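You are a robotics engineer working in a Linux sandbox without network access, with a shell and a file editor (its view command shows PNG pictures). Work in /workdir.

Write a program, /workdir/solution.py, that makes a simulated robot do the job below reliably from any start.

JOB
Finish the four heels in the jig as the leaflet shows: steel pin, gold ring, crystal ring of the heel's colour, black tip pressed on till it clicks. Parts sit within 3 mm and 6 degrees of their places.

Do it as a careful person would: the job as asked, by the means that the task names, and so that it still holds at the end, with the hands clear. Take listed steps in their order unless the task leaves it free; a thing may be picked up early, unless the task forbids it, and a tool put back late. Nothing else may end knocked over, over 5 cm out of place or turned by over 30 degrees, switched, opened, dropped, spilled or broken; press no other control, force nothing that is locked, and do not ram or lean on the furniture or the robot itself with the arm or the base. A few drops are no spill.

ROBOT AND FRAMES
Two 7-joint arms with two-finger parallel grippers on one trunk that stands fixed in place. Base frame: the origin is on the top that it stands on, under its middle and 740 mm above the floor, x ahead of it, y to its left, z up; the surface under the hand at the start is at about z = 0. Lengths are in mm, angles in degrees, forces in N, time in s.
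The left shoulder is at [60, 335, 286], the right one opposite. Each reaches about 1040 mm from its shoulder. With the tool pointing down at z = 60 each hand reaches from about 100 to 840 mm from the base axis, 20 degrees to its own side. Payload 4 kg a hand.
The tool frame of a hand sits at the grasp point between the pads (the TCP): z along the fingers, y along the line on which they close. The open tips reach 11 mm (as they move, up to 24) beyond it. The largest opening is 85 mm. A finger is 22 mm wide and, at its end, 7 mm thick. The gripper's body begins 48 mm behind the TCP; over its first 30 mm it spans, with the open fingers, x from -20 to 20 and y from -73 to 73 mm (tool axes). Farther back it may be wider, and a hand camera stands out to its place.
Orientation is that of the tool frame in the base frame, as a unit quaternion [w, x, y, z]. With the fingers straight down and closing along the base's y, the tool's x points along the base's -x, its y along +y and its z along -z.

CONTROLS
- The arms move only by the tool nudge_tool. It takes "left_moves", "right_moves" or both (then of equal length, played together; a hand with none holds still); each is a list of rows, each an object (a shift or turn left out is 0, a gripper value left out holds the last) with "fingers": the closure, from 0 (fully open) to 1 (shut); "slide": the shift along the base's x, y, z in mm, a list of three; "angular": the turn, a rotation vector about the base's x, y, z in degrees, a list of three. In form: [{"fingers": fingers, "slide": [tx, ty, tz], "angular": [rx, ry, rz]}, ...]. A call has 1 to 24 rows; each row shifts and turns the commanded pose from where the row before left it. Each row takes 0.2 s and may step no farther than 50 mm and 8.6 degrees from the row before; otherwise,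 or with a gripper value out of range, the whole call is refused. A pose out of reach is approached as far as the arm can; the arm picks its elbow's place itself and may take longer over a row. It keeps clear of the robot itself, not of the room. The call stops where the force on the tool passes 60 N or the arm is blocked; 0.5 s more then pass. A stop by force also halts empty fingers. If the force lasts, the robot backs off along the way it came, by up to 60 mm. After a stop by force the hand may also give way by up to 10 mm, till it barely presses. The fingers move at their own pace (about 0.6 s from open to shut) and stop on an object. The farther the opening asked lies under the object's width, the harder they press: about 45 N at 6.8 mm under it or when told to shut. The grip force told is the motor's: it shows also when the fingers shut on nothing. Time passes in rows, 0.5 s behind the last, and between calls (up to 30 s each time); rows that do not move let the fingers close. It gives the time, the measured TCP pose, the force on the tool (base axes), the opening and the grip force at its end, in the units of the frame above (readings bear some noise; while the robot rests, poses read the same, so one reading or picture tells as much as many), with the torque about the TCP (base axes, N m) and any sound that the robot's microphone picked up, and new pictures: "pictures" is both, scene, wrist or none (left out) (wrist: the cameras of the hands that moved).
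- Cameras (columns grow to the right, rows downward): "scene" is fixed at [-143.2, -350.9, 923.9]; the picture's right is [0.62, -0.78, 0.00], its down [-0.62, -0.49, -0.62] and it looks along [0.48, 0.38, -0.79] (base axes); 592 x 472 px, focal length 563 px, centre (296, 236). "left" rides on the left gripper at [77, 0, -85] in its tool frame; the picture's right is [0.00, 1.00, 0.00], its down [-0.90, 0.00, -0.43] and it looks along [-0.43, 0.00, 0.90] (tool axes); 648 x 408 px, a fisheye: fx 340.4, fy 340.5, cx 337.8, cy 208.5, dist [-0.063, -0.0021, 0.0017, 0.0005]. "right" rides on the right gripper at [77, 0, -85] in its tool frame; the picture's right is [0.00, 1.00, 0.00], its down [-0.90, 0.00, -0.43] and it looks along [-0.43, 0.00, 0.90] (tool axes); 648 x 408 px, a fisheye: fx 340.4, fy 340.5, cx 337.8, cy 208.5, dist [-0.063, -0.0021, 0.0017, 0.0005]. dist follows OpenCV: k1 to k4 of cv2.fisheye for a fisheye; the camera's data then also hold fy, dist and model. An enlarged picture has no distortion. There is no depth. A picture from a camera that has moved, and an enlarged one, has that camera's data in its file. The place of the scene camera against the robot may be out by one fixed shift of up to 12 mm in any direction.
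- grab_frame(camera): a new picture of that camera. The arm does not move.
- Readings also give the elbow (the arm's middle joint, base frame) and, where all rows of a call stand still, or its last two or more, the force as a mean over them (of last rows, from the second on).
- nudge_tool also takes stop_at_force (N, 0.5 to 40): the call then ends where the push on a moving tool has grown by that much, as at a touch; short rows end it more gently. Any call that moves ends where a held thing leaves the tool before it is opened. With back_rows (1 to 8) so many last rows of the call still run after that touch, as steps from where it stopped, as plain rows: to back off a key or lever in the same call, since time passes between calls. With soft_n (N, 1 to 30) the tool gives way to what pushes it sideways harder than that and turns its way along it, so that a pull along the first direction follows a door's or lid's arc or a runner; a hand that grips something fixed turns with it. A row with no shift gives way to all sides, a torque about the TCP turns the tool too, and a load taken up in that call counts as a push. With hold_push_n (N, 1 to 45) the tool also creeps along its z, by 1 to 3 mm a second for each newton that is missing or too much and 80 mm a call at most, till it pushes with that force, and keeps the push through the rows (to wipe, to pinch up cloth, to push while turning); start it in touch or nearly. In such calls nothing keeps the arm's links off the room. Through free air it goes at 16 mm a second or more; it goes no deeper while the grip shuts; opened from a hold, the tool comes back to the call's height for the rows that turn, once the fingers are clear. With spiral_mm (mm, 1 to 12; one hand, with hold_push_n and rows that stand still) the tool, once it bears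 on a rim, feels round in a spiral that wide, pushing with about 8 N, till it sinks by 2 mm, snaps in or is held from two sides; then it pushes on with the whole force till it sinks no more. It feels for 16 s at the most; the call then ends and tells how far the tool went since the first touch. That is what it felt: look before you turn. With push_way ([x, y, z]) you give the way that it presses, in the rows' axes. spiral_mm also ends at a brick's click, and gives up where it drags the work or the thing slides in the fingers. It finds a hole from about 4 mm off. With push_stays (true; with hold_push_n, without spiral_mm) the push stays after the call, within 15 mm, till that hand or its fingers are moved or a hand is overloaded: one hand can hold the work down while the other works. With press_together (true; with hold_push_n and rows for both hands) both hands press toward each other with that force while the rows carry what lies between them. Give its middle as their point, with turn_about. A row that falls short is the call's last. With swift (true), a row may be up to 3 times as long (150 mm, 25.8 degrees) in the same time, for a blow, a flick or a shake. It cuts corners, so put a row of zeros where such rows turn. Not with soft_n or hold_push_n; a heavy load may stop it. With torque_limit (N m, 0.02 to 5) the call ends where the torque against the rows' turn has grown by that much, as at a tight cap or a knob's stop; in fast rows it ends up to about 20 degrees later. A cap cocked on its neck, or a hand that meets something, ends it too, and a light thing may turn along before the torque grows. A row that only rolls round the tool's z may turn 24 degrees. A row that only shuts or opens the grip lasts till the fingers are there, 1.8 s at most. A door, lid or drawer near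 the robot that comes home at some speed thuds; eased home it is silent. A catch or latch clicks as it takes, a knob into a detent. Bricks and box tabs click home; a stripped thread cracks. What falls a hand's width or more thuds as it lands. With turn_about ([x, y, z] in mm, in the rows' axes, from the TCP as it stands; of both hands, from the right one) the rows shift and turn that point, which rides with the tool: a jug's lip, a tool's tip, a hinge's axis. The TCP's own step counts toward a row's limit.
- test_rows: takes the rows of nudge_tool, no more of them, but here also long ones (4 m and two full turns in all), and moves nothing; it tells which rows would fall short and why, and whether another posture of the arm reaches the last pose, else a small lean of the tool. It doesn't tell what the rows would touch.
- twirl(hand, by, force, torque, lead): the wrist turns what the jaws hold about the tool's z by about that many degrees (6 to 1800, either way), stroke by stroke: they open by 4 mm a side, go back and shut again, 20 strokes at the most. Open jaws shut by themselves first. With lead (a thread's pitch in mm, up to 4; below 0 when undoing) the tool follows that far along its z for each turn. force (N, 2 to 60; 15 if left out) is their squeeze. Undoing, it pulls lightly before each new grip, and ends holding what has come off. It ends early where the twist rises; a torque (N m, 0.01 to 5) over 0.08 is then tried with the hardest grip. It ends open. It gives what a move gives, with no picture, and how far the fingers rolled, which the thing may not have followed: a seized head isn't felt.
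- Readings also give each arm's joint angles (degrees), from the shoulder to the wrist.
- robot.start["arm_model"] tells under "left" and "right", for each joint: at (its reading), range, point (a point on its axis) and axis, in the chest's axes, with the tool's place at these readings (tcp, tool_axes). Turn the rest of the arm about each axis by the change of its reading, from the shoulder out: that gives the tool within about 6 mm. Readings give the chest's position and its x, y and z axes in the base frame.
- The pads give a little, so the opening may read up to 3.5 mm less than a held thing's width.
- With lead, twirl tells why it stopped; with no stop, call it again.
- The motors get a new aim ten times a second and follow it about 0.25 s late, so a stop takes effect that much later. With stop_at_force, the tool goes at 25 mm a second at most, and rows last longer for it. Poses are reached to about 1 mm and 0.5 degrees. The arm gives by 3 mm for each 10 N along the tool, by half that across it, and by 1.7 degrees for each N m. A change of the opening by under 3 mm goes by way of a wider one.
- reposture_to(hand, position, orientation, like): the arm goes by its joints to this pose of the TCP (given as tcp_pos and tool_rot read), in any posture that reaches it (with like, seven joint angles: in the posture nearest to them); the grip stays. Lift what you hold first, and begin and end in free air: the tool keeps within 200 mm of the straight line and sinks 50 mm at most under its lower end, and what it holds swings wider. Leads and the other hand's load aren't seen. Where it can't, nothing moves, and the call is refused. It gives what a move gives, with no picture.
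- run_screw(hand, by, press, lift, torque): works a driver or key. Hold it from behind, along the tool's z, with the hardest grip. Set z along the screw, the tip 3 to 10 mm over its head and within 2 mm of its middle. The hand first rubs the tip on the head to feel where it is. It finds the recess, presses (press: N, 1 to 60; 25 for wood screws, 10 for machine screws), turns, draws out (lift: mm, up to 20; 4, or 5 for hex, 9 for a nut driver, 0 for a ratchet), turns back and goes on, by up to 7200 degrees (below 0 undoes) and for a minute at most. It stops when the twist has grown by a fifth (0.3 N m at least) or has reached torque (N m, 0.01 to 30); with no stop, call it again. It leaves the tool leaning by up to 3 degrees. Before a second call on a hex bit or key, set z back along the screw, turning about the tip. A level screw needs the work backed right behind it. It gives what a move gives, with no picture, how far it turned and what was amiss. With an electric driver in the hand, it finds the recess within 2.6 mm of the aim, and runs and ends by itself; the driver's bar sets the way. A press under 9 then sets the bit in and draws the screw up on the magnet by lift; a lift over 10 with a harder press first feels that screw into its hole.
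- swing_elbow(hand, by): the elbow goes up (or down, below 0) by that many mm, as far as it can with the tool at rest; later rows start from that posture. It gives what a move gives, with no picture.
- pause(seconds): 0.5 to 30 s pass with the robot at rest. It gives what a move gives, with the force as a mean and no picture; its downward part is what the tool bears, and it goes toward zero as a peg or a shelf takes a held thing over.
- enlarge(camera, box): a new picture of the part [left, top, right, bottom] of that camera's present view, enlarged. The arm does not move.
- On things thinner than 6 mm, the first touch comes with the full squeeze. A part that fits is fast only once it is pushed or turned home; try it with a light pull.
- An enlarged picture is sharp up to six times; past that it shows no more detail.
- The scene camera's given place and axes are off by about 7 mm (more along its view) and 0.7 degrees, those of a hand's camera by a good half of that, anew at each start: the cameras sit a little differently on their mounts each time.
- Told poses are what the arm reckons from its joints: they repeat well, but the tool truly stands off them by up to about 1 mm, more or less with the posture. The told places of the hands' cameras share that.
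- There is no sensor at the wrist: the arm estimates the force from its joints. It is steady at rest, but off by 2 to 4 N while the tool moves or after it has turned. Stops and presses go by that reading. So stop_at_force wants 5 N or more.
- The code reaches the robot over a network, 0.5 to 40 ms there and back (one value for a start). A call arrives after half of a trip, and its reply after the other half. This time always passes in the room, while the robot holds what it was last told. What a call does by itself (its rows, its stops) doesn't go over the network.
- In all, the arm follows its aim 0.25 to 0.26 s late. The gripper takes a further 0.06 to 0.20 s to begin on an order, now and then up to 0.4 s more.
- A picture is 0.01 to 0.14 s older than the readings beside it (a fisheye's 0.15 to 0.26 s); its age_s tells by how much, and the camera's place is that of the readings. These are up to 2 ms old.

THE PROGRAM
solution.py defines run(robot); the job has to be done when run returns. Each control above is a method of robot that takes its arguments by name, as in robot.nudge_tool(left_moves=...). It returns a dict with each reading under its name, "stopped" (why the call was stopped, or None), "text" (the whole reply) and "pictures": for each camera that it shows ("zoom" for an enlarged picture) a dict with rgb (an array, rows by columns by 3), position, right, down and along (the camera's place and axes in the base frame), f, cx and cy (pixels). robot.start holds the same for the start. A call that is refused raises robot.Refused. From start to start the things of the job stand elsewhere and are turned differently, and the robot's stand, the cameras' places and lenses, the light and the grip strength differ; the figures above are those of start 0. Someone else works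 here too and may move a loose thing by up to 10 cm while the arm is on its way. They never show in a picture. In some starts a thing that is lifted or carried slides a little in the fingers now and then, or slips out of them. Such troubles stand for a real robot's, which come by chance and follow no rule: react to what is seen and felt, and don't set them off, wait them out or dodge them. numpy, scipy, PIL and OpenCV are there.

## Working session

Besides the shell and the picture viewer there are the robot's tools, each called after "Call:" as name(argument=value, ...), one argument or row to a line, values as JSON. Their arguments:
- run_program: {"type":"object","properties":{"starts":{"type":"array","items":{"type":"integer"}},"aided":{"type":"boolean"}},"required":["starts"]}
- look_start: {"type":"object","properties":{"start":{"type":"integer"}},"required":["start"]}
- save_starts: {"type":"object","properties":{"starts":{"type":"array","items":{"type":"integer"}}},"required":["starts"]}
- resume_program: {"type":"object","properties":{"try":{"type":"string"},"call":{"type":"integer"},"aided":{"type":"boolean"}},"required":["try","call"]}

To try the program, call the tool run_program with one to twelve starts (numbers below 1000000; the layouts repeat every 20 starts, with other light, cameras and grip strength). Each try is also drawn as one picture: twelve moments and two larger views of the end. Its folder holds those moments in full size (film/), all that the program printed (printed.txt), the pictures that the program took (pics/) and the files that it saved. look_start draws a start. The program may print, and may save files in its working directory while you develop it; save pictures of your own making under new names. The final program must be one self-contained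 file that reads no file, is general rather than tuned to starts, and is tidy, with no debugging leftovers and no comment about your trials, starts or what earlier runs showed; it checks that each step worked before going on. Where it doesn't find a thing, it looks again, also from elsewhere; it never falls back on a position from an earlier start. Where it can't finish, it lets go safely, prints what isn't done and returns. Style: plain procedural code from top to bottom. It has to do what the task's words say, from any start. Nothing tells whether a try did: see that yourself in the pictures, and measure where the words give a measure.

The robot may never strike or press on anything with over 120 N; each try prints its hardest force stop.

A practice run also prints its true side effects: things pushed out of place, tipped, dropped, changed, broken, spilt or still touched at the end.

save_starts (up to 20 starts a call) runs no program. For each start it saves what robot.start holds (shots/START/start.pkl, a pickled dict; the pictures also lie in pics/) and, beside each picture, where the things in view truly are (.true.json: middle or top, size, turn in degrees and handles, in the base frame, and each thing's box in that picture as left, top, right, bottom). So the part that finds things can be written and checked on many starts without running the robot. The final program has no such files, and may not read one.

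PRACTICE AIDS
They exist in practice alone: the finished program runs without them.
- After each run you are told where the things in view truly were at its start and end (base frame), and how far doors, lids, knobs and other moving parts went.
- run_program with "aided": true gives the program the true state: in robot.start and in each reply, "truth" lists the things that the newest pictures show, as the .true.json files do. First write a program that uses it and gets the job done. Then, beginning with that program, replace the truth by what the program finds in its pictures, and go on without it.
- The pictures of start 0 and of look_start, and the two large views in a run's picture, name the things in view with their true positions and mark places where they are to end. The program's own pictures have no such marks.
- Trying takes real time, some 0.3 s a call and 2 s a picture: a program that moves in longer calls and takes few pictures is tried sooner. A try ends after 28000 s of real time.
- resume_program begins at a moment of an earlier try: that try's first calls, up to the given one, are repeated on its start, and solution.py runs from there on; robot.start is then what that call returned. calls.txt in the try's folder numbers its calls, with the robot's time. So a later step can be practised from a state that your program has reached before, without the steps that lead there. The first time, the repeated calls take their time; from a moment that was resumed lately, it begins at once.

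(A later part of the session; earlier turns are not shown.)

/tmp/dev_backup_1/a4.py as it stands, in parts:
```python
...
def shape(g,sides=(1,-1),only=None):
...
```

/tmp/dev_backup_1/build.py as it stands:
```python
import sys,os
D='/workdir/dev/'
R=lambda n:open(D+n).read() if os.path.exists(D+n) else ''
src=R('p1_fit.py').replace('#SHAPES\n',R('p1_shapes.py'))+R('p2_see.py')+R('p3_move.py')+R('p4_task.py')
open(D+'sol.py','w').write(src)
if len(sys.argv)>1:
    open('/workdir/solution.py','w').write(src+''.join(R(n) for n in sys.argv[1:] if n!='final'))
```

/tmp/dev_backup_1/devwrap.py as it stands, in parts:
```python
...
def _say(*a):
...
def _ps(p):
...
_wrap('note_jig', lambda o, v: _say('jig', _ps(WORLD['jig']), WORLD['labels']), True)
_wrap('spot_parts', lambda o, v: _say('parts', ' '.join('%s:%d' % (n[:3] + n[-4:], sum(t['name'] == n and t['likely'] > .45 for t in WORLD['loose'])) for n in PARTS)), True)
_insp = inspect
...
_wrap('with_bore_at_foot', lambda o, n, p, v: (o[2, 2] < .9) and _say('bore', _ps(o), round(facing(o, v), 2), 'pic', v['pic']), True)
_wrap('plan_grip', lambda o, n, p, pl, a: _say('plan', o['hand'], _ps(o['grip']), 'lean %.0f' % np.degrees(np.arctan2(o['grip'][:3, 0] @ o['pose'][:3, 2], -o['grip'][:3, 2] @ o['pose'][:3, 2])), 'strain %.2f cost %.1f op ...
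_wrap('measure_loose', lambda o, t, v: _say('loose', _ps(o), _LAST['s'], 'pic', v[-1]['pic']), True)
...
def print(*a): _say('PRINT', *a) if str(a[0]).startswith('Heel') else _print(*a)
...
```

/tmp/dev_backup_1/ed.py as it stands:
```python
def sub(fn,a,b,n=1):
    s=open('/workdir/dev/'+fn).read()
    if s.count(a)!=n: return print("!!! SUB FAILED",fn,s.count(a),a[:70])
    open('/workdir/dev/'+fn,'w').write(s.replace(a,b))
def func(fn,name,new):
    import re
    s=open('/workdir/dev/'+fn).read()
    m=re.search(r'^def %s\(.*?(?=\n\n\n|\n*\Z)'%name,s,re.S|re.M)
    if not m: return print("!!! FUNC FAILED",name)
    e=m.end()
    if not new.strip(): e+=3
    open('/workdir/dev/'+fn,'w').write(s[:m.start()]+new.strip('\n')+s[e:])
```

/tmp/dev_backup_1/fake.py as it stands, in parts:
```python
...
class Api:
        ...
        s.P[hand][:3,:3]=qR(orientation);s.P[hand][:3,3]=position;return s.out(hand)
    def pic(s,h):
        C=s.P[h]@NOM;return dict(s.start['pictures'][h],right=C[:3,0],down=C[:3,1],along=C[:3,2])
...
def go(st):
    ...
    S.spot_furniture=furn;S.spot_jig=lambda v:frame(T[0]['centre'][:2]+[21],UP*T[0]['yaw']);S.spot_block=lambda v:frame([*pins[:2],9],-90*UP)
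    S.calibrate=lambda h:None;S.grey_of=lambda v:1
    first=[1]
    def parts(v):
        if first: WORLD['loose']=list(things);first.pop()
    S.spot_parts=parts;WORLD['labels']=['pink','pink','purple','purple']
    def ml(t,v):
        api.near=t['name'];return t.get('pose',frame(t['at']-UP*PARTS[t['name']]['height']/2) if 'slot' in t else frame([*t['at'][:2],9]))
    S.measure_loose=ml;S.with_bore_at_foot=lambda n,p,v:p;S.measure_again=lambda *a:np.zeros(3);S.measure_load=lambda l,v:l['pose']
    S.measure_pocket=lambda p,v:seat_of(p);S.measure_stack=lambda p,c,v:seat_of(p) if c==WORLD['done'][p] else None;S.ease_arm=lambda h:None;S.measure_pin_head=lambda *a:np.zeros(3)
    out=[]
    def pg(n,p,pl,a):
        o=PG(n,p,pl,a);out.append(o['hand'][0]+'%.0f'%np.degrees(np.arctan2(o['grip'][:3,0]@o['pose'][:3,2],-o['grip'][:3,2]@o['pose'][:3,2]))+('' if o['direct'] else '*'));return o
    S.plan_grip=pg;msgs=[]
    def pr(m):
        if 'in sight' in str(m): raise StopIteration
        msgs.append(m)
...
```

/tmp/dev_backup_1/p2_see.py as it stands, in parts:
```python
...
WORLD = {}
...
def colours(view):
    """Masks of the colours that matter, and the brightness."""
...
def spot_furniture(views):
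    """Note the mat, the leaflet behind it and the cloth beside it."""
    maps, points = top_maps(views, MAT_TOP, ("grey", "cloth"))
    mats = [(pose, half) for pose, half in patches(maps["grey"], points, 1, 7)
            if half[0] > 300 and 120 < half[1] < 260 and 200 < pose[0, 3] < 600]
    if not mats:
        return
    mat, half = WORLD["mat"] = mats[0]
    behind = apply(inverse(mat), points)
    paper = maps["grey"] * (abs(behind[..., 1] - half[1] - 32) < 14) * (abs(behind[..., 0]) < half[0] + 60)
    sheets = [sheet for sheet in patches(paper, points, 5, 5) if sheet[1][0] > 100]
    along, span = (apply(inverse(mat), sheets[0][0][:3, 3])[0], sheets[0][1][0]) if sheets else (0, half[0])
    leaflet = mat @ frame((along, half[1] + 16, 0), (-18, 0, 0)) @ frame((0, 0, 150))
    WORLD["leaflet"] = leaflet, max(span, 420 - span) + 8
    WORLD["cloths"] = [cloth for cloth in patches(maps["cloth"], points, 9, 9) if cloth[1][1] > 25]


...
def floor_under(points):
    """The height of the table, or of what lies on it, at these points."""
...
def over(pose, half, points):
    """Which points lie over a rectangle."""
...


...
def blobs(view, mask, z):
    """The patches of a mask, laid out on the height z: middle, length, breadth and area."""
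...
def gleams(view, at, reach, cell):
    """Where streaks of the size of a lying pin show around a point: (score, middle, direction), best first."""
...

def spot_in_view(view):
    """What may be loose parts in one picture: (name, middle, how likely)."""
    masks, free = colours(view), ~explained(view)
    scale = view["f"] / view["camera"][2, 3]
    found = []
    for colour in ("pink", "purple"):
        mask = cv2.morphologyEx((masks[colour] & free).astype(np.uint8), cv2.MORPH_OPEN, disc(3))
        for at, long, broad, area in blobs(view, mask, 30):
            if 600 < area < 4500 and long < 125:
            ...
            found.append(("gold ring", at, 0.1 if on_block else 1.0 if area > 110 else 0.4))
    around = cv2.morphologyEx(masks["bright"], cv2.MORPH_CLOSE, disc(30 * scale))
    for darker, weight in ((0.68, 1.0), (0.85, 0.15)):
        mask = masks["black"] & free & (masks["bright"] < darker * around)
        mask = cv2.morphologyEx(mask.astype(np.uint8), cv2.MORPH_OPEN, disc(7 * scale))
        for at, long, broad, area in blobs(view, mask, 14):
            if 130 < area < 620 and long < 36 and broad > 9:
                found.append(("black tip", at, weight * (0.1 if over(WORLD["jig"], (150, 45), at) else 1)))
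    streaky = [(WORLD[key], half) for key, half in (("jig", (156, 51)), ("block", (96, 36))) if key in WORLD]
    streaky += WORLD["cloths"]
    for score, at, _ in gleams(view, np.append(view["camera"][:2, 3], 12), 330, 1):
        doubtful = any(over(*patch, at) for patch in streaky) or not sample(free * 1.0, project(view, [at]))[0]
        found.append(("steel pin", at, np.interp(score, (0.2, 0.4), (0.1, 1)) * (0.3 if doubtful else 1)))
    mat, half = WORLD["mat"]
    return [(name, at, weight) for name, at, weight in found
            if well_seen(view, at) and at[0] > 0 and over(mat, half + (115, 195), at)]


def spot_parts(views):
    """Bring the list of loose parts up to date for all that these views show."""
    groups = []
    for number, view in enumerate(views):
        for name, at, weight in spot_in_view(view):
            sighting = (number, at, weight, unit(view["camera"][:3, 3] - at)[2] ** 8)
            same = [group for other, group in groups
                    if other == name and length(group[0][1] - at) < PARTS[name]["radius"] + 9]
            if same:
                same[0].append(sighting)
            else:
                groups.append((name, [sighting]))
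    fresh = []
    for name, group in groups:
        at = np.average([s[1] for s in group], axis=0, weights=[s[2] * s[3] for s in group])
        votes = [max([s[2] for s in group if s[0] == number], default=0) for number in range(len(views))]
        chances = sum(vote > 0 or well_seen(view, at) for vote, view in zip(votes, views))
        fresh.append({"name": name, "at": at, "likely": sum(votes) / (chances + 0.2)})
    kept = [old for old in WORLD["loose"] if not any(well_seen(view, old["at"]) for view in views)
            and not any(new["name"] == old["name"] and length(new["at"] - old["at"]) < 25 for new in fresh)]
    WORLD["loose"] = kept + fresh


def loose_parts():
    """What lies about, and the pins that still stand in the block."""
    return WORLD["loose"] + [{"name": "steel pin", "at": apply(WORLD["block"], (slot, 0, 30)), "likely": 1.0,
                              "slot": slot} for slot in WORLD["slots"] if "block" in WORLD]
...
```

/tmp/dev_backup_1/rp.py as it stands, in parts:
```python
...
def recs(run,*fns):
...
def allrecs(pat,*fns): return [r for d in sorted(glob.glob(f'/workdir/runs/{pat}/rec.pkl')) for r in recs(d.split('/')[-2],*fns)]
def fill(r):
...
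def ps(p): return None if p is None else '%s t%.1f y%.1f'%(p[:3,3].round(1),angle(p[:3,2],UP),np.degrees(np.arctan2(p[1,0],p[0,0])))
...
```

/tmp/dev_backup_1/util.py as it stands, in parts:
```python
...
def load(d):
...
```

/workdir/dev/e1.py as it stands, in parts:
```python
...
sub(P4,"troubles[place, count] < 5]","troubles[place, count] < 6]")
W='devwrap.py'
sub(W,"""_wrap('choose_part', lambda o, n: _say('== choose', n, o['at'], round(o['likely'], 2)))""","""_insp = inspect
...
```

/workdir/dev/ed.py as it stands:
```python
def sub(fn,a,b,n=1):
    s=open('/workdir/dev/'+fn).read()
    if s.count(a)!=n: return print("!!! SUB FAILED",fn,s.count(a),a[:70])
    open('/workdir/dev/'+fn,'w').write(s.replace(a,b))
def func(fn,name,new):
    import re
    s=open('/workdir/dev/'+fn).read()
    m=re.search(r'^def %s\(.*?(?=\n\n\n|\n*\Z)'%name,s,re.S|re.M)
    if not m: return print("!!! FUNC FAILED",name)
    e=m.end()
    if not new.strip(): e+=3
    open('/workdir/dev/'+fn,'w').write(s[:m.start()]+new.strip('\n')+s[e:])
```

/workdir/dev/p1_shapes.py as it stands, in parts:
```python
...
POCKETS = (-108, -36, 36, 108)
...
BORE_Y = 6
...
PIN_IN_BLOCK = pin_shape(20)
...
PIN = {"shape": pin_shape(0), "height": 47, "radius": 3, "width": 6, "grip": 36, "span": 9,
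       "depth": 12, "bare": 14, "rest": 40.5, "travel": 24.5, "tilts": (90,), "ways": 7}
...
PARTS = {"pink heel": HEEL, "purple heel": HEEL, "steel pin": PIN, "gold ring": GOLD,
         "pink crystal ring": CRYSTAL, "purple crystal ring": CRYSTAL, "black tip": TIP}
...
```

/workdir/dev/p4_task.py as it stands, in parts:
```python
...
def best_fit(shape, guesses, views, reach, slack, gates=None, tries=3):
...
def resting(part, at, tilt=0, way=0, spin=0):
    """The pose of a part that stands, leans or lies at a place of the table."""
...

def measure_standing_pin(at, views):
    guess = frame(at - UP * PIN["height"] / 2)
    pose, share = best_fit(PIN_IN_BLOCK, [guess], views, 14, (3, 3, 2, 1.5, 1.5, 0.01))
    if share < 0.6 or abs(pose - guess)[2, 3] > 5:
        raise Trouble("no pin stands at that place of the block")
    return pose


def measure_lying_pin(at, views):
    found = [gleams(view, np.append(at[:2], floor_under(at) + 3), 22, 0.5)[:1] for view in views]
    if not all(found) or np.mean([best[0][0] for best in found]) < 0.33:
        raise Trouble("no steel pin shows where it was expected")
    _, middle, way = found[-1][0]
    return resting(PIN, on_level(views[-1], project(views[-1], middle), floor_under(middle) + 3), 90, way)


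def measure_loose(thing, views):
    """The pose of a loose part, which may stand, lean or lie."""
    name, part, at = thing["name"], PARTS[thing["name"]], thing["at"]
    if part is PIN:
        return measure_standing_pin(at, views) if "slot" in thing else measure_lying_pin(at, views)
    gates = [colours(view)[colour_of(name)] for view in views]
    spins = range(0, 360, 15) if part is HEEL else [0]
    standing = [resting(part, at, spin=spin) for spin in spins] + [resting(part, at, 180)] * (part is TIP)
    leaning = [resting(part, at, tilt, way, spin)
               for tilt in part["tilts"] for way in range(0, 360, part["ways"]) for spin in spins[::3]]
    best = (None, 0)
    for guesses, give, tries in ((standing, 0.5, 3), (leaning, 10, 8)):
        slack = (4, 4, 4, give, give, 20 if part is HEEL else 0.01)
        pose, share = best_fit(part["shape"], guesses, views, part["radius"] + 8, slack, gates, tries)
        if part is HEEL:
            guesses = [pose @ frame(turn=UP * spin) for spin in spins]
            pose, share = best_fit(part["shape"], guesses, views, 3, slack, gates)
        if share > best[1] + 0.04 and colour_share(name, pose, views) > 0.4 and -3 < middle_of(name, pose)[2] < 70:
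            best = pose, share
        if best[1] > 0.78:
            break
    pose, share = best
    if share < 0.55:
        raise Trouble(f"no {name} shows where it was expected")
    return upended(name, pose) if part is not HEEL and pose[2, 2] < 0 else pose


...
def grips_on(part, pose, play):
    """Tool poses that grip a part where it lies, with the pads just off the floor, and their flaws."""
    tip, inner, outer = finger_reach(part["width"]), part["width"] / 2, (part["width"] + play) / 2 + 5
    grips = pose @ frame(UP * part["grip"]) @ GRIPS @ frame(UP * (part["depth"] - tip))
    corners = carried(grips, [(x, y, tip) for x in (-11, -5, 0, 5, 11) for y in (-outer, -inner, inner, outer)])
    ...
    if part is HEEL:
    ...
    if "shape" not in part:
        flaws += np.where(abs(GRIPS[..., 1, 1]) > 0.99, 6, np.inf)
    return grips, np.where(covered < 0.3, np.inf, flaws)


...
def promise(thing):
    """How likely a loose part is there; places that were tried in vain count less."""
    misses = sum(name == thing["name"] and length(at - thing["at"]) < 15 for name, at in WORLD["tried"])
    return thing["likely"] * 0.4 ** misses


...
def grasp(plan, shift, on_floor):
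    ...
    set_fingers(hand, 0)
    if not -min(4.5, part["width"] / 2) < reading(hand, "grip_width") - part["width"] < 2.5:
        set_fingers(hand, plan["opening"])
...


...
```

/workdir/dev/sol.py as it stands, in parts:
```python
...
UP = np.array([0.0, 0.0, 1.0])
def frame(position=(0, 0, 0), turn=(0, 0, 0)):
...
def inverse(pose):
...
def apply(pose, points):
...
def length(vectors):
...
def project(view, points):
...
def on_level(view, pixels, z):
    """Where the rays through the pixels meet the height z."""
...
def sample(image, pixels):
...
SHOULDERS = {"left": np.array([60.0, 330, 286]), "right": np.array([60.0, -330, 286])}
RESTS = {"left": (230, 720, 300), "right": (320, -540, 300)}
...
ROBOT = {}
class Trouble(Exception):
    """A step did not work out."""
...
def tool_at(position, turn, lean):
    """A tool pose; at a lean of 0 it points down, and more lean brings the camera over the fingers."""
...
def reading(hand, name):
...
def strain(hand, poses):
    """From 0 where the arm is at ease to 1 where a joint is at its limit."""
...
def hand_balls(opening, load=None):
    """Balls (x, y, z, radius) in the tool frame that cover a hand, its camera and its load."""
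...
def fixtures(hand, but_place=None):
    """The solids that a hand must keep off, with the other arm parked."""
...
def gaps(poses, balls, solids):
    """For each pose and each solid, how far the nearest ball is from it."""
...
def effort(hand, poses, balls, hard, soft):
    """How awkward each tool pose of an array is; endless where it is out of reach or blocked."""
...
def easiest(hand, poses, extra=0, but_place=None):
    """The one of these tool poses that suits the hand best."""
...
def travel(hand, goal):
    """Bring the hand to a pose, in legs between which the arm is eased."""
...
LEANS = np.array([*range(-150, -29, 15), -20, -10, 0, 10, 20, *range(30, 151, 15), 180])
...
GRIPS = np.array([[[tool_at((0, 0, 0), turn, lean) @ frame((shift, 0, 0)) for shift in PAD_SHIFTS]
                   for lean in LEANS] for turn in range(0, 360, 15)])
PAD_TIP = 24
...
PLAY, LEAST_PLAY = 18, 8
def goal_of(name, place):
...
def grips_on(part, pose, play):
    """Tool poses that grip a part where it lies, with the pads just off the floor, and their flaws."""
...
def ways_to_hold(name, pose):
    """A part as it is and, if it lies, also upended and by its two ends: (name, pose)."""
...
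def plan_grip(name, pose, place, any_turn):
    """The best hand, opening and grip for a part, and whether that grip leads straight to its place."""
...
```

View /workdir/pics/m1.png

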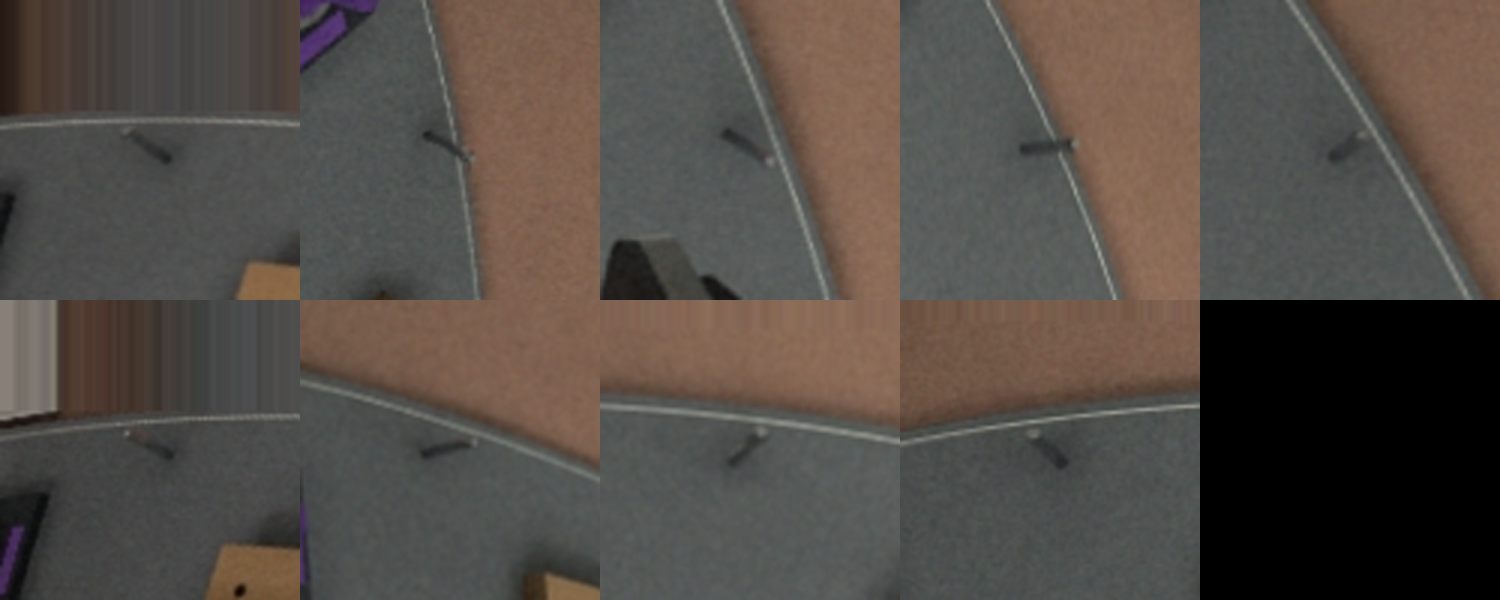

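```bash
cd /workdir/dev; cat > /tmp/x.py <<'E'
import sys; sys.path.insert(0,'/workdir/dev')
from ed import *
F='p2_see.py'
sub(F,'''    for score, at, _ in gleams(view, np.append(view["camera"][:2, 3], 12), 330, 1):
        doubtful = any(over(*patch, at) for patch in streaky) or not sample(free * 1.0, project(view, [at]))[0]
        found.append(("steel pin", at, np.interp(score, (0.2, 0.4), (0.1, 1)) * (0.3 if doubtful else 1)))
''','''    lying = [(at, np.interp(score, (0.2, 0.4), (0.1, 1)))
             for score, at, _ in gleams(view, np.append(view["camera"][:2, 3], 12), 330, 1)]
    usual = cv2.medianBlur(np.uint8(np.minimum(masks["bright"], 1) * 255), 31) / 255
    standing = [(at, 0.6) for at, long, broad, _ in blobs(view, masks["bright"] < 0.78 * usual, 28)
                if 3 < broad < 9 and 1.7 * broad < long < 50]
    for at, weight in lying + standing:
        doubtful = any(over(*patch, at) for patch in streaky) or not sample(free * 1.0, project(view, [at]))[0]
        found.append(("steel pin", at, weight * (0.3 if doubtful else 1)))
''')
sub(F,'length(group[0][1] - at) <','length((group[0][1] - at)[:2]) <')
E
python3 /tmp/x.py; python3 build.py; cat > e4.py <<'E'
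from rp import *
from multiprocessing import Pool
def f(r):
    (V,)=fill(r);WORLD['loose']=[];spot_parts(V)
    T=[np.array(t['centre']) for v in V for t in (v.get('truth') or []) if 'steel' in t['name'] and t['centre'][2]<36]
    P=sorted([t for t in WORLD['loose'] if t['name']=='steel pin'],key=lambda t:-t['likely'])
    return r['run'][2:]+' %d n%d '%(r['t'],len(P))+' '.join(('*' if any(length((x-t['at'])[:2])<20 for x in T) else '')+'%.2f(%d,%d,%d)'%(t['likely'],*t['at']) for t in P[:4])+(' TRUE' if T else '')
R=[]
for d in sorted(glob.glob('/workdir/runs/01[03]*/rec.pkl')):
    Q=recs(d.split('/')[-2],'spot_parts')
    R+=Q[:1]*('013' in d)+[r for r in Q if any('steel' in t['name'] and t['centre'][2]<36 for v in r['args'][0] for t in (v.get('truth') or []))][:2]
cv2.setNumThreads(1)
with Pool(2) as p:
    for l in p.map(f,R): print(l)
E
time python3 e4.py
```

```text
0_start18 511 n149 0.55(771,-209,28) 0.55(771,135,28) 0.55(769,723,28) 0.55(767,752,27) TRUE
0_start18 582 n133 *0.86(46,60,12) 0.55(771,-210,28) 0.55(771,-58,27) 0.55(770,51,28) TRUE
0_start2 655 n88 0.83(627,738,12) 0.55(544,-74,27) *0.41(566,376,12) 0.27(530,17,28) TRUE
0_start2 724 n128 *0.67(565,371,13) 0.50(770,-186,28) 0.50(766,843,28) 0.50(770,-92,28) TRUE
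3_start13 68 n122 0.55(32,50,28) 0.49(551,556,19) 0.35(617,265,23) 0.35(120,346,28)
3_start13 624 n135 *0.58(555,152,26) 0.50(769,786,28) 0.50(768,841,27) 0.50(770,64,28) TRUE
3_start13 737 n105 *0.57(555,151,28) 0.55(27,53,27) 0.37(505,-219,28) 0.27(121,-313,27) TRUE
3_start15 64 n114 0.56(474,-336,28) 0.37(543,-67,28) 0.35(500,152,11) 0.35(462,-27,28)
3_start15 686 n124 *0.91(385,-204,12) 0.55(112,-303,27) 0.55(771,-152,28) 0.50(768,652,28) TRUE
3_start15 2109 n112 *0.64(393,-37,12) 0.50(767,658,28) 0.50(772,-162,27) 0.50(772,-107,27) TRUE
3_start18 68 n104 0.68(213,288,12) 0.56(377,459,12) 0.50(772,-391,27) 0.37(114,-307,28)
3_start19 69 n118 0.57(360,612,12) 0.35(532,302,28) 0.29(388,628,26) 0.29(239,498,11)
3_start19 363 n110 *0.62(323,355,12) 0.50(772,-192,28) 0.50(609,782,28) 0.50(563,863,28) TRUE
3_start19 489 n126 *0.78(322,355,12) *0.58(502,218,14) 0.50(769,901,28) 0.50(770,233,27) TRUE
3_start2 80 n131 0.56(543,-75,28) 0.50(586,525,28) 0.50(586,584,27) 0.42(216,535,28)
3_start2 669 n125 *0.55(583,262,12) 0.50(768,-189,28) 0.50(768,858,28) 0.50(770,-44,28) TRUE
3_start2 750 n134 *0.90(582,264,16) 0.55(770,-111,28) 0.50(769,-309,28) 0.50(770,102,28) TRUE
3_start6 82 n114 0.49(329,172,11) 0.45(14,-28,11) 0.43(458,-226,28) 0.27(35,58,28)
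3_start6 851 n118 *0.77(339,175,14) 0.55(769,-239,27) 0.55(770,70,28) 0.50(768,-355,28) TRUE
3_start6 991 n129 *0.80(346,115,11) 0.50(769,-385,28) 0.50(768,-314,28) 0.50(766,767,28) TRUE
3_start8 71 n137 0.50(567,761,28) 0.36(317,400,11) 0.31(14,34,12) 0.31(220,587,25)
3_start9 68 n143 0.61(329,549,11) 0.55(580,508,27) 0.50(772,-331,27) 0.50(771,-292,28)
3_start9 598 n106 *0.57(574,326,12) 0.50(771,-330,28) 0.50(771,-305,28) 0.50(771,-251,28) TRUE
3_start9 683 n114 0.50(771,-305,27) 0.50(771,-265,28) 0.50(771,-225,28) 0.50(771,-186,28) TRUE
real	2m45.236s
user	4m40.601s
sys	0m34.166s
```

```bash
cd /workdir/dev; cat > /tmp/x.py <<'E'
import sys; sys.path.insert(0,'/workdir/dev')
from ed import *
F='p2_see.py'
s=open('/workdir/dev/'+F).read()
a=s.index('    streaky = [(WORLD[key]');b=s.index('    mat, half = WORLD["mat"]\n    return [(name, at, weight)')
s=s[:a]+'    found += [("steel pin", at, weight) for at, weight in spot_pins(view, free)]\n'+s[b:]
s=s.replace('def spot_in_view(view):','''def spot_pins(view, free):
    """What may be pins that lie about or stand on the mat: (middle, how likely)."""
    (mat, half), bright = WORLD["mat"], np.minimum(colours(view)["bright"], 1) * 255
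    lying = [(at, np.interp(score, (0.2, 0.4), (0.1, 1)))
             for score, at, _ in gleams(view, np.append(view["camera"][:2, 3], 12), 330, 1)]
    dark = bright < 0.78 * cv2.medianBlur(bright.astype(np.uint8), 31)
    standing = [(at, 0.45) for at, long, broad, _ in blobs(view, dark, 28)
                if 3 < broad < 9 and 1.7 * broad < long < 50 and over(mat, half - 8, at)]
    streaky = [(WORLD[key], size) for key, size in (("jig", (156, 51)), ("block", (96, 36))) if key in WORLD]
    found = []
    for at, weight in lying + standing:
        column, row = np.clip(project(view, at), 0, np.array(free.shape[::-1]) - 1).astype(int)
        doubtful = not free[row, column] or any(over(*patch, at) for patch in streaky + WORLD["cloths"])
        found.append((at, weight * (0.3 if doubtful else 1)))
    return found


def spot_in_view(view):''')
s=s.replace('''    WORLD["loose"] = kept + fresh
''','''    WORLD["loose"] = kept + fresh
    if all(name != "steel pin" for name, _ in WORLD["tried"]):
        # Before any pin has been touched, what looks like a loose one is hardly worth a visit.
        WORLD["tried"] += [(new["name"], new["at"]) for new in fresh
                           if new["name"] == "steel pin" and new["likely"] > 0.15]
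''')
open('/workdir/dev/'+F,'w').write(s)
F='p4_task.py'
func(F,'measure_standing_pin','''
def measure_standing_pin(guess, views):
    pose, share = best_fit(PIN_IN_BLOCK, [guess], views, 14, (3, 3, 2, 1.5, 1.5, 0.01))
    if share < 0.6 or abs(pose - guess)[2, 3] > 5:
        raise Trouble("no steel pin shows where it was expected")
    return pose
''')
func(F,'measure_lying_pin','''
def measure_pin(thing, views):
    """The pose of a pin that stands in the block, or lies or stands elsewhere."""
    at = thing["at"]
    if "slot" in thing:
        return measure_standing_pin(frame(at - UP * PIN["height"] / 2), views)
    found = [gleams(view, np.append(at[:2], floor_under(at) + 3), 22, 0.5)[:1] for view in views]
    if not all(found) or np.mean([best[0][0] for best in found]) < 0.33:
        return measure_standing_pin(resting(PIN, at), views)
    _, middle, way = found[-1][0]
    return resting(PIN, on_level(views[-1], project(views[-1], middle), floor_under(middle) + 3), 90, way)
''')
sub(F,'''return measure_standing_pin(at, views) if "slot" in thing else measure_lying_pin(at, views)''','return measure_pin(thing, views)')
sub(F,'''    misses = sum(name == thing["name"] and length(at - thing["at"]) < 15 for name, at in WORLD["tried"])''',
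'''    near = 8 if "slot" in thing else 15
    misses = sum(name == thing["name"] and length(at - thing["at"]) < near for name, at in WORLD["tried"])''')
sub('fake.py','S.measure_loose=ml;','S.measure_loose=ml;S.with_flat_side_right=lambda p,v:p;')
sub('fake.py','    def pic(s,h):','    def test_rows(s,**k): return {"every row is in reach":1}\n    def pic(s,h):')
sub('devwrap.py',"for n in PARTS)), True)","for n in list(PARTS)[:7])), True)\n_wrap('with_flat_side_right', lambda o, p, v: o is p or _say('FLAT', _ps(o)), True)")
sub('devwrap.py',"o['opening']), o['direct'])","o['opening']), o['direct'], o['name'][:5] * (o['name'] != n))")
E
python3 /tmp/x.py; python3 build.py; (python3 fake.py 0 1 2 3 4 5 6 7 8 9 > f1.txt 2>&1 &) ; timeout 560 python3 fake.py 10 11 12 13 14 15 16 17 18 19 > f2.txt 2>&1; sleep 10; cat f1.txt f2.txt | cut -c1-260
```

```text
0 [4, 4, 4, 3] sim 556 cpu 38 faults 0 l-0 l20 l20 r20 r20 r20 r20 r20 r20 l20 l20 l20 r20 r20 r20 []
1 [0, 4, 4, 3] sim 562 cpu 39 faults 0 l-30* l-10 l10 l-10 l20* l20* l20* l20* l20* l20 l20 l20 l20 l10 l-45 l20 l-30 []
2 [4, 4, 4, 3] sim 534 cpu 35 faults 0 l10 l-20 l20 l10 l20 l20 l20 l20 l20 l20 r20 r20 r30 r20 r20 []
3 [4, 4, 4, 3] sim 524 cpu 34 faults 0 l-0 l20 l-10 l20 l20 l20 l20 l20 l-10 l20 l-20 l20 l20 l10 l20 []
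4 [4, 4, 4, 3] sim 551 cpu 29 faults 0 l-45 l20 l20 l20 l20 l20 l20 l20 l20 r45 r20 r20 r45 l20 r20 []
5 [4, 4, 4, 3] sim 533 cpu 29 faults 0 l-30 l-30 l-30 l-20 r20 r20 r30 r45 r20 r20 r30 l20 r30 r20 r30 []
6 [4, 4, 4, 3] sim 545 cpu 34 faults 0 l20 l20 l20 r20 r20 r20 r20 r20 r20 r20 r-10 l20 l20 l20 l20 []
7 [4, 4, 4, 3] sim 531 cpu 31 faults 0 l20 l20 l-20 l-10 l20 l20 l20 l20 r20 r20 l20 l20 l10 l20 l20 []
8 [4, 4, 4, 3] sim 536 cpu 34 faults 0 l-10 l10 r20 l-0 l20 l20 l20 l20 l20 l20 l20 l20 l-20 l10 l20 []
9 [4, 4, 4, 3] sim 573 cpu 42 faults 0 l20 l10 l20 l-60 l20 l20 l20 l20 r20 r20 r20 l20 l20 r20 r20 []
10 [4, 4, 4, 3] sim 536 cpu 32 faults 0 l10 l10 l20 l-20 l20 l20 l20 l20 l10 l20 l20 l20 l20 r45 r20 []
11 [4, 4, 4, 3] sim 575 cpu 38 faults 0 r20 l20 l20 r20 r20 r20 r20 r20 r20 r20 l20 l20 l10 l20 l10 []
12 [4, 4, 4, 3] sim 560 cpu 35 faults 0 l-45 l20 l-10 r20 r20 r20 r20 r20 l20 l20 l20 l10 r20 r20 r10 []
13 [4, 4, 4, 3] sim 537 cpu 30 faults 0 l20 l-0 l20 l20 l20 l20 l20 l20 r20 r20 r20 r30 r20 r20 l20 []
14 [4, 4, 4, 3] sim 561 cpu 37 faults 0 l-30 l-10 l20 l-60 r20 r20 r20 r20 r20 r20 r20 r20 r20 r20 r20 []
15 [4, 4, 4, 3] sim 561 cpu 29 faults 0 l20 l10 l10 r20 r20 r20 r20 r20 r20 r20 r20 r20 r20 r20 r20 []
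16 [4, 4, 4, 3] sim 521 cpu 27 faults 0 l-30 l20 l20 l20 l20 l20 l20 l20 l10 l20 r45 r30 l-20 l10 l20 []
17 [4, 4, 4, 3] sim 587 cpu 37 faults 0 l-10 l20 l20 l-10 l20 l20 l20 l20 l20 r20 r20 r-20 l20 l10 l20 []
18 [4, 4, 4, 3] sim 539 cpu 35 faults 0 l20 l-20 l-30 l-60 l20 r20 r20 r20 r20 r-0 r10 r20 r20 r20 r-20 []
19 [4, 4, 4, 3] sim 516 cpu 40 faults 0 l10 l20 l20 l-45 l20 l20 l20 l20 l-20 l20 l10 l20 l20 l-20 l20 []
```

```bash
cd /workdir/dev; cat > e5.py <<'E'
import sys
a=sys.argv[1:];sys.argv=sys.argv[:1]
from fake import *
for st in range(20):
    T=json.load(open(f'/workdir/shots/{st}/pics/000_scene.true.json'))['things'];WORLD.clear()
    pins=np.mean([t['centre'] for t in T if 'steel' in t['name']],0);mat=frame((pins[0]-85,pins[1]+350,0),-90*UP)
    WORLD.update(mat=(mat,np.array([490,190.])),leaflet=(mat@frame((0,206,0),(-18,0,0))@frame((0,0,150)),218),cloths=[],jig=frame(T[0]['centre'][:2]+[21],UP*T[0]['yaw']),block=frame([*pins[:2],9],-90*UP),seats=[frame((x,BORE_Y,0)) for x in POCKETS],labels=['pink']*4,failed=[])
    o=[]
    for name,d in (('pink heel',1),('black tip',5)):
        WORLD['done']=[d]*4;part=PARTS[name]
        for place in range(4):
            ends = goal_of(name, place) @ frame(UP * part["grip"]) @ GRIPS @ frame(UP * (part["depth"] - PAD_TIP))
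            c=np.min([effort(h, ends, hand_balls(part["width"] + PLAY), fixtures(h, place), []) for h in SHOULDERS],0)[:,abs(LEANS)<=45]
            o.append('%.1f/%d'%(c.min(),np.isfinite(c).sum()))
    print(st,np.array(T[0]['centre'][:2]).astype(int),int(T[0]['yaw']),*o)
E
python3 e5.py; grep -E "plan|DONE|SHORT|pocket" ../runs/010_start1/log.txt | head -14 | cut -c1-140
```

```text
0 [445  70] -90 0.0/600 0.0/601 0.0/601 0.0/611 0.0/614 0.0/617 0.0/617 0.0/619
1 [545 386] -166 inf/0 0.1/233 0.0/530 0.0/552 inf/0 0.0/363 0.0/545 0.0/578
2 [445 270] -90 0.0/539 0.0/548 0.0/577 0.0/608 0.0/572 0.0/576 0.0/588 0.0/618
3 [481 506] 103 0.0/530 0.0/526 0.0/535 0.0/550 0.0/549 0.0/549 0.0/546 0.0/545
4 [395 320] -90 0.0/516 0.0/518 0.0/540 0.0/593 0.0/544 0.0/541 0.0/557 0.0/601
5 [218 395] 89 0.0/345 0.0/242 0.0/201 0.0/329 0.0/357 0.0/246 0.0/256 0.0/407
6 [469 165] 104 0.0/594 0.0/594 0.0/585 0.0/571 0.0/606 0.0/609 0.0/596 0.0/582
7 [395 120] -90 0.0/579 0.0/594 0.0/601 0.0/611 0.0/588 0.0/611 0.0/617 0.0/619
8 [458 268] -105 0.0/521 0.0/544 0.0/577 0.0/615 0.0/551 0.0/573 0.0/585 0.0/623
9 [444 243] 91 0.0/614 0.0/591 0.0/560 0.0/554 0.0/624 0.0/607 0.0/579 0.0/572
10 [445 170] -90 0.0/569 0.0/585 0.0/600 0.0/611 0.0/581 0.0/597 0.0/617 0.0/619
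11 [445 170] -90 0.0/569 0.0/585 0.0/600 0.0/611 0.0/581 0.0/597 0.0/617 0.0/619
12 [395 220] -90 0.0/524 0.0/571 0.0/590 0.0/609 0.0/546 0.0/583 0.0/611 0.0/619
13 [383 284] 3 0.0/470 0.0/545 0.0/560 0.0/537 0.0/509 0.0/558 0.0/579 0.0/557
14 [335 237] 6 0.0/459 0.0/546 0.0/587 0.0/583 0.0/472 0.0/566 0.0/597 0.0/588
15 [301 116] -172 0.0/627 0.0/619 0.0/605 0.0/552 0.0/638 0.0/627 0.0/613 0.0/574
16 [445 420] -90 0.0/535 0.0/532 0.0/539 0.0/555 0.0/554 0.0/560 0.0/572 0.0/575
17 [399 263] 174 0.0/532 0.0/574 0.0/567 0.0/520 0.0/555 0.0/591 0.0/585 0.0/543
18 [187 207] -174 0.0/572 0.0/494 0.0/404 0.1/335 0.0/579 0.0/516 0.0/419 0.0/346
19 [445 370] -90 0.0/536 0.0/529 0.0/540 0.0/573 0.0/572 0.0/571 0.0/568 0.0/579
  68.5 c43 plan left [193.7 427.7  72.1] t150.0 y15 lean -30 strain 0.14 True
  81.5 c49 plan left [185.  433.   67.3] t149.4 y82 lean -30 strain 0.34 True
 108.0 c65 pocket 0 [651.4 407.1  21.5] t0.6 y-165 0.93 pic 19
 120.4 c76 plan left [337.3 629.1  82.2] t160.0 y-15 lean 20 strain 0.00 True
 129.0 c82 plan left [338.3 627.3  78. ] t160.1 y-22 lean 20 strain 0.00 True
 151.3 c97 pocket 1 [581.5 389.3  21.7] t0.5 y-166 0.85 pic 26
 165.1 c107 plan left [270.1 526.3  82.8] t170.0 y150 lean 10 strain 0.16 True
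 176.8 c114 plan left [271.7 524.3  77.8] t169.8 y125 lean 10 strain 0.41 True
 198.5 c128 pocket 2 [511.7 371.6  22. ] t0.5 y-166 0.95 pic 34
 211.1 c138 plan left [527.5 742.5  82.2] t160.0 y15 lean 20 strain 0.00 True
 218.1 c143 plan left [532.3 741.3  77.4] t169.8 y135 lean 10 strain 0.12 True
 250.3 c159 pocket 3 [442.2 354.1  21.6] t0.3 y-166 0.9 pic 42
 264.1 c169 plan left [480.  259.1  67.8] t160.0 y-90 lean 20 strain 0.00 True
 270.9 c174 plan left [480.2 259.6  62.6] t160.1 y-90 lean 20 strain 0.00 True
```

```bash
cd /workdir/dev; grep "^1 " /tmp/dev_backup_1/f?.txt | cut -c1-200; cat > e6.py <<'E'
from rp import *
r=recs('010_start1','plan_grip')[0];fill(r);WORLD['failed']=[]
print(ps(WORLD['mat'][0]),WORLD['mat'][1],ps(WORLD['leaflet'][0]),WORLD['leaflet'][1],ps(WORLD['jig']))
o=[]
for name,d in (('pink heel',1),('black tip',5)):
    WORLD['done']=[d]*4;part=PARTS[name]
    for place in range(4):
        ends = goal_of(name, place) @ frame(UP * part["grip"]) @ GRIPS @ frame(UP * (part["depth"] - PAD_TIP))
        c=np.min([effort(h, ends, hand_balls(part["width"] + PLAY), fixtures(h, place), []) for h in SHOULDERS],0)[:,abs(LEANS)<=45]
        o.append('%.1f/%d'%(c.min(),np.isfinite(c).sum()))
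print(*o)
E
python3 e6.py; cat c7.py
```

```text
/tmp/dev_backup_1/f1.txt:1 [0, 4, 4, 3] sim 483 cpu 17 faults 0 r30* r20* r20* l20 l20 l10 l20 l20 l20 l20 l10 l60 l20 l-30 []
[396. 471.   0.] t0.0 y-90.0 [490.5 190.5] [648.9 661.5 142.7] t18.0 y-90.0 164.0 [546. 387.  21.] t0.0 y-165.0
0.0/329 0.0/479 0.0/564 0.0/559 0.0/363 0.0/500 0.0/573 0.0/577
"""random dropped parts: how often is there a grip"""
from rp import *
rng=np.random.default_rng(int(sys.argv[1]));R=allrecs('010_*','plan_grip');t0=time.time();res={}
for k in range(int(sys.argv[2])):
    r=R[rng.integers(len(R))];name,_,place,_=fill(r);part=PARTS[name];mat,half=WORLD['mat']
    ROBOT['reply']={h+k:v for h in SHOULDERS for k,v in (('_tcp_pos',RESTS[h]),('_tool_rot',[0,0,1,0]))}
    at=apply(mat,(rng.uniform(-300,450),rng.uniform(-300,190),0));tilt=rng.choice([90,180]) if part is TIP else part['tilts'][-1]
    pose=resting(part,at,tilt,rng.uniform(0,360),rng.uniform(0,360)*(part is HEEL))
    if part is HEEL: pose[2,3]+=6
    b=np.array([(0,0,z,min(part['radius'],9)-1) for z in np.linspace(3,part['height']-3,6)])
    if gaps(pose[None],b,fixtures('left')).min()<-6+5*(part is PIN): continue
    try: p=plan_grip(name,pose,place,part is not HEEL);o=('direct' if p['direct'] else 'aside')+'%d'%abs(round(np.degrees(np.arctan2(p['grip'][:3,0]@p['pose'][:3,2],-p['grip'][:3,2]@p['pose'][:3,2]))))
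    except Trouble: o='NONE';print(name,'mat',apply(inverse(mat),at)[:2].round(),'jig',apply(inverse(WORLD['jig']),at)[:2].round(),'block',apply(inverse(WORLD['block']),at)[:2].round(),at[:2].round())
    d=res.setdefault(name.split()[-1]+str(tilt),{});d[o]=d.get(o,0)+1
for k in sorted(res): print(k,sorted(res[k].items()))
print(time.time()-t0)
```

```bash
cd /workdir/dev; cat > c8.py <<'E'
"""parts at the leaflet / beside jig or block: is there a grip"""
from rp import *
rng=np.random.default_rng(int(sys.argv[1]));R=[r for r in allrecs('013_*','plan_grip') if r['args'][0][-3:] in('pin','tip')];res={}
for k in range(int(sys.argv[2])):
    r=R[rng.integers(len(R))];name,_,place,_=fill(r);part=PARTS[name];mat,half=WORLD['mat'];WORLD['failed']=[]
    ROBOT['reply']={h+k:v for h in SHOULDERS for k,v in (('_tcp_pos',RESTS[h]),('_tool_rot',[0,0,1,0]))}
    kind=rng.choice(['gutter','edge','jig','block']);rad=part['width']/2;lx=apply(inverse(mat),WORLD['leaflet'][0][:3,3])[0]+rng.uniform(-200,200)
    ref,p={'gutter':(mat,(lx,half[1]+rng.uniform(rad,20-rad),0)),'edge':(mat,(lx,half[1]-rng.uniform(2,15),0)),'jig':(WORLD['jig'],(rng.uniform(-130,130),rng.choice([-1,1])*(45+rad+rng.uniform(0,3)),0)),'block':(WORLD['block'],(rng.uniform(-70,70),rng.choice([-1,1])*(22+rad+rng.uniform(0,3)),0))}[kind]
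    at=apply(ref,p);pose=resting(part,at,90,np.degrees(np.arctan2(ref[1,0],ref[0,0]))+rng.choice([0,180])+rng.normal(0,30 if kind=='edge' else 2))
    try: p=plan_grip(name,pose,place,True);o=('ends' if p['name']!=name else 'direct' if p['direct'] else 'aside')+'%d'%abs(round(np.degrees(np.arctan2(p['grip'][:3,0]@p['pose'][:3,2],-p['grip'][:3,2]@p['pose'][:3,2]))))+'/%d'%round(np.degrees(np.arcsin(abs(p['grip'][2,1]))))
    except Trouble: o='NONE'
    d=res.setdefault(name.split()[-1]+' '+kind,{});d[o]=d.get(o,0)+1
for k in sorted(res): print(k,sorted(res[k].items()))
E
time python3 c8.py 0 90
```

```text
pin block [('NONE', 12)]
pin edge [('NONE', 1), ('direct90/0', 9), ('ends0/0', 1), ('ends10/0', 1), ('ends30/0', 5), ('ends45/0', 1)]
pin gutter [('NONE', 15), ('ends30/0', 1)]
pin jig [('NONE', 14), ('ends0/0', 2), ('ends60/0', 1)]
tip block [('ends0/0', 5), ('ends10/0', 1), ('ends20/0', 3)]
tip edge [('aside60/15', 1), ('direct75/0', 1), ('direct90/15', 1)]
tip gutter [('NONE', 4), ('ends0/0', 3), ('ends60/0', 2)]
tip jig [('direct90/15', 4), ('ends0/0', 2)]
real	1m47.667s
user	1m47.483s
sys	0m0.143s
```

```bash
cd /workdir/dev; cat > c9.py <<'E'
from rp import *
rng=np.random.default_rng(1);R=[r for r in allrecs('013_*','plan_grip') if r['args'][0][-3:] in('tip',)];res={}
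for k in range(14):
    r=R[rng.integers(len(R))];name,_,place,_=fill(r);part=PARTS[name];mat,half=WORLD['mat'];WORLD['failed']=[]
    rad=part['width']/2;lx=apply(inverse(mat),WORLD['leaflet'][0][:3,3])[0]+rng.uniform(-200,200)
    at=apply(mat,(lx,half[1]+rng.uniform(rad,20-rad),0));pose=resting(part,at,90,np.degrees(np.arctan2(mat[1,0],mat[0,0])))
    n,w=ways_to_hold(name,pose)[-1];g,c=grips_on(PARTS[n],w,PLAY);G=g[np.isfinite(c)]
    room=gaps(G,hand_balls(30),fixtures('left'));b=room.min(1).argmax()
    print(r['run'],at.round(),len(G),room[b].min().round(1),room[b].argmin(),strain('left',G[room.min(1)>0]).round(2))
E
python3 c9.py
```

```text
013_start19 [596. 354.   0.] 138 2.0 11 [1.]
013_start19 [596. 355.   0.] 140 2.0 11 [1.]
013_start9 [596. 353.   0.] 140 2.0 11 [1.]
013_start19 [595. 514.   0.] 138 2.0 11 [0.83]
013_start9 [596. 469.   0.] 140 2.0 11 [1.   0.94]
013_start6 [596. 276.   0.] 140 2.0 11 [1.]
013_start15 [596. 433.   0.] 140 2.0 11 [1. 1.]
013_start19 [596. 653.   0.] 140 2.0 11 [1.   1.   0.55]
013_start13 [596. 580.   0.] 140 2.0 11 [1.   0.69]
013_start6 [598. 199.   0.] 140 2.0 11 [0.96]
013_start15 [596. 270.   0.] 140 2.0 11 [1. 1.]
013_start6 [598. 527.   0.] 140 2.0 11 [1.  1.  0.8]
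013_start19 [597. 688.   0.] 140 2.0 11 [0.99 0.49]
013_start19 [597. 423.   0.] 140 2.0 11 [1.]
```

```bash
cd /workdir/dev; cat > /tmp/x.py <<'E'
import sys; sys.path.insert(0,'/workdir/dev')
from ed import *
F='p4_task.py'
sub(F,'''        flaws += np.where(abs(GRIPS[..., 1, 1]) > 0.99, 6, np.inf)''','''        flaws += np.where(abs(GRIPS[..., 0, 1]) < 0.3, 6 + 12 * abs(GRIPS[..., 0, 1]), np.inf)''')
sub(F,'''    if not -min(4.5, part["width"] / 2) < reading(hand, "grip_width") - part["width"] < 2.5:''','''    excess = reading(hand, "grip_width") - part["width"]
    if not -min(4.5, part["width"] / 2) < excess < (2.5 if "shape" in part else 6):''')
sub('p2_see.py','half[1] + 16, 0)','half[1] + 18, 0)')
E
python3 /tmp/x.py; python3 build.py; sed -i "s/kind=rng.choice(\['gutter','edge','jig','block'\])/kind=rng.choice(['gutter','edge'])/; s/pose=resting(part,at,90,/tl=rng.choice([0,90,90,180]) if part is TIP else 90;kind+=str(tl);pose=resting(part,at,tl,/; s/if kind=='edge' else/if 'edge' in kind else/" c8.py; python3 c8.py 0 90
```

```text
pin edge90 [('direct90/0', 8), ('ends0/0', 5), ('ends10/0', 2), ('ends20/0', 3), ('ends30/0', 13)]
pin gutter90 [('NONE', 30), ('ends45/0', 1)]
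tip edge0 [('direct30/0', 3)]
tip edge180 [('aside150/0', 5)]
tip edge90 [('direct30/0', 1), ('direct30/15', 1), ('direct75/0', 1), ('direct90/15', 2), ('ends30/0', 1)]
tip gutter0 [('NONE', 1), ('direct45/0', 1)]
tip gutter180 [('NONE', 3), ('aside120/0', 1)]
tip gutter90 [('ends0/0', 8)]
```

```bash
cd /workdir/dev; cat > chaos.py <<'E'

_RNG, _ARM, _DROPS, _ENDS = [None], [0], {}, [0]
_CHANCE = dict(heel=.2, pin=.35, ring=.1, tip=.4)
_fit, _cmd, _ways = fit_on, command, ways_to_hold
def fit_on(hand, place):
    if _RNG[0] is None: _RNG[0] = np.random.default_rng(7 + int(ROBOT['api'].start['pictures']['left']['rgb'].sum()))
    key, rng, kind = (place, WORLD['done'][place]), _RNG[0], ROBOT['loads'][hand]['name'].split()[-1]
    if key not in _DROPS and rng.random() < _CHANCE[kind]:
        _DROPS[key] = 1; _ENDS[0] = rng.random() < .5
        if kind == 'tip' and rng.random() < .3:
            mat, half = WORLD['mat']; lx = apply(inverse(mat), WORLD['leaflet'][0][:3, 3])[0] + rng.uniform(0, 150)
            p = apply(mat, (lx, half[1] + rng.uniform(0, 12), 55))
            travel(hand, easiest(hand, [tool_at(p, t, l) @ frame(-20 * UP) for t in range(0, 360, 30) for l in (-50, -30, 60)])); _ARM[0] = 1; _say('CHAOS gutter')
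            command(hand, [{}] * 2)
        _ARM[0] = int(rng.integers(2, 16))
    _DROPS[key] = 1
    try: return _fit(hand, place)
    finally: _ARM[0] = 0
def ways_to_hold(name, pose):
    w = _ways(name, pose)
    return w[-1:] if _ENDS[0] and w[-1][0] != name else w
_grasp = grasp
def grasp(plan, *a):
    if 'lying' in plan['name']: _ENDS[0] = 0
    return _grasp(plan, *a)
def command(hand, rows, **o):
    if ROBOT['reply']['time'] > 2500: raise RuntimeError('time')
    if _ARM[0] and not o and ROBOT['loads'][hand]:
        k = _ARM[0]; _ARM[0] = max(k - len(rows), 0)
        if k <= len(rows):
            name = ROBOT['loads'][hand]['name']
            rows = [dict(r) for r in rows[:k + 3]]; rows[k - 1]['fingers'] = 1 - (PARTS[name]['width'] + 10) / 85
            _cmd(hand, rows + [{}] * 2); _say('CHAOS drop', name, reading(hand, 'tcp_pos'))
            _cmd(hand, [{'fingers': 1.0}] * 2); _cmd(hand, [{'fingers': 1.0}] * 2)
            raise Trouble('chaos')
    return _cmd(hand, rows, **o)
E
python3 build.py devwrap.py chaos.py; python3 smoke.py | tail -3; cat ev.py
```

```text
  61.0 c50 END [0, 0, 0, 0] cpu 6

import sys,re,glob
for f in sorted(glob.glob('/workdir/runs/%s/log.txt'%sys.argv[1])):
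    out=[];last=None
    for l in open(f):
        m=re.match(r' *([\d.]+) c(\d+) (.*)',l)
        if not m: continue
        t,c,x=m.groups();t=t.split('.')[0];s=None
        if x.startswith('CHAOS'): s='\n  %s DROP %s'%(t,x.split('[')[0][11:])
        elif x.startswith('PRINT'):
            y=x.split(': ',1)[1]
            if 'slipped' in y and last and 'DROP' in last: last='';continue
            s=('\n  %s REAL '%t if 'slipped' in y else '%s:'%t)+re.sub(r'\b(the|is|where it was expected|out of the fingers|its|into)\b ?','',y)[:34].strip(' .')+';'
        elif x.startswith('DONE'): s='+'+str(sum(eval(x[7:])))
        elif x.startswith('set aside'): s='%s:aside'%t
        elif x.startswith('END'): s='\n  %s %s'%(t,x)
        elif x.startswith('SHORT') and not (last and 'SHORT' in last): s='SHORT'
        elif 'snap' in x: s='snap'
        if s: out.append(s);last=s
    txt=' '.join(out);txt=re.sub(r'(\+\d+ )+(\+\d+)',r'\2',txt)
    print(f.split('/')[-2],txt[:int(sys.argv[2]) if len(sys.argv)>2 else 1500])
```

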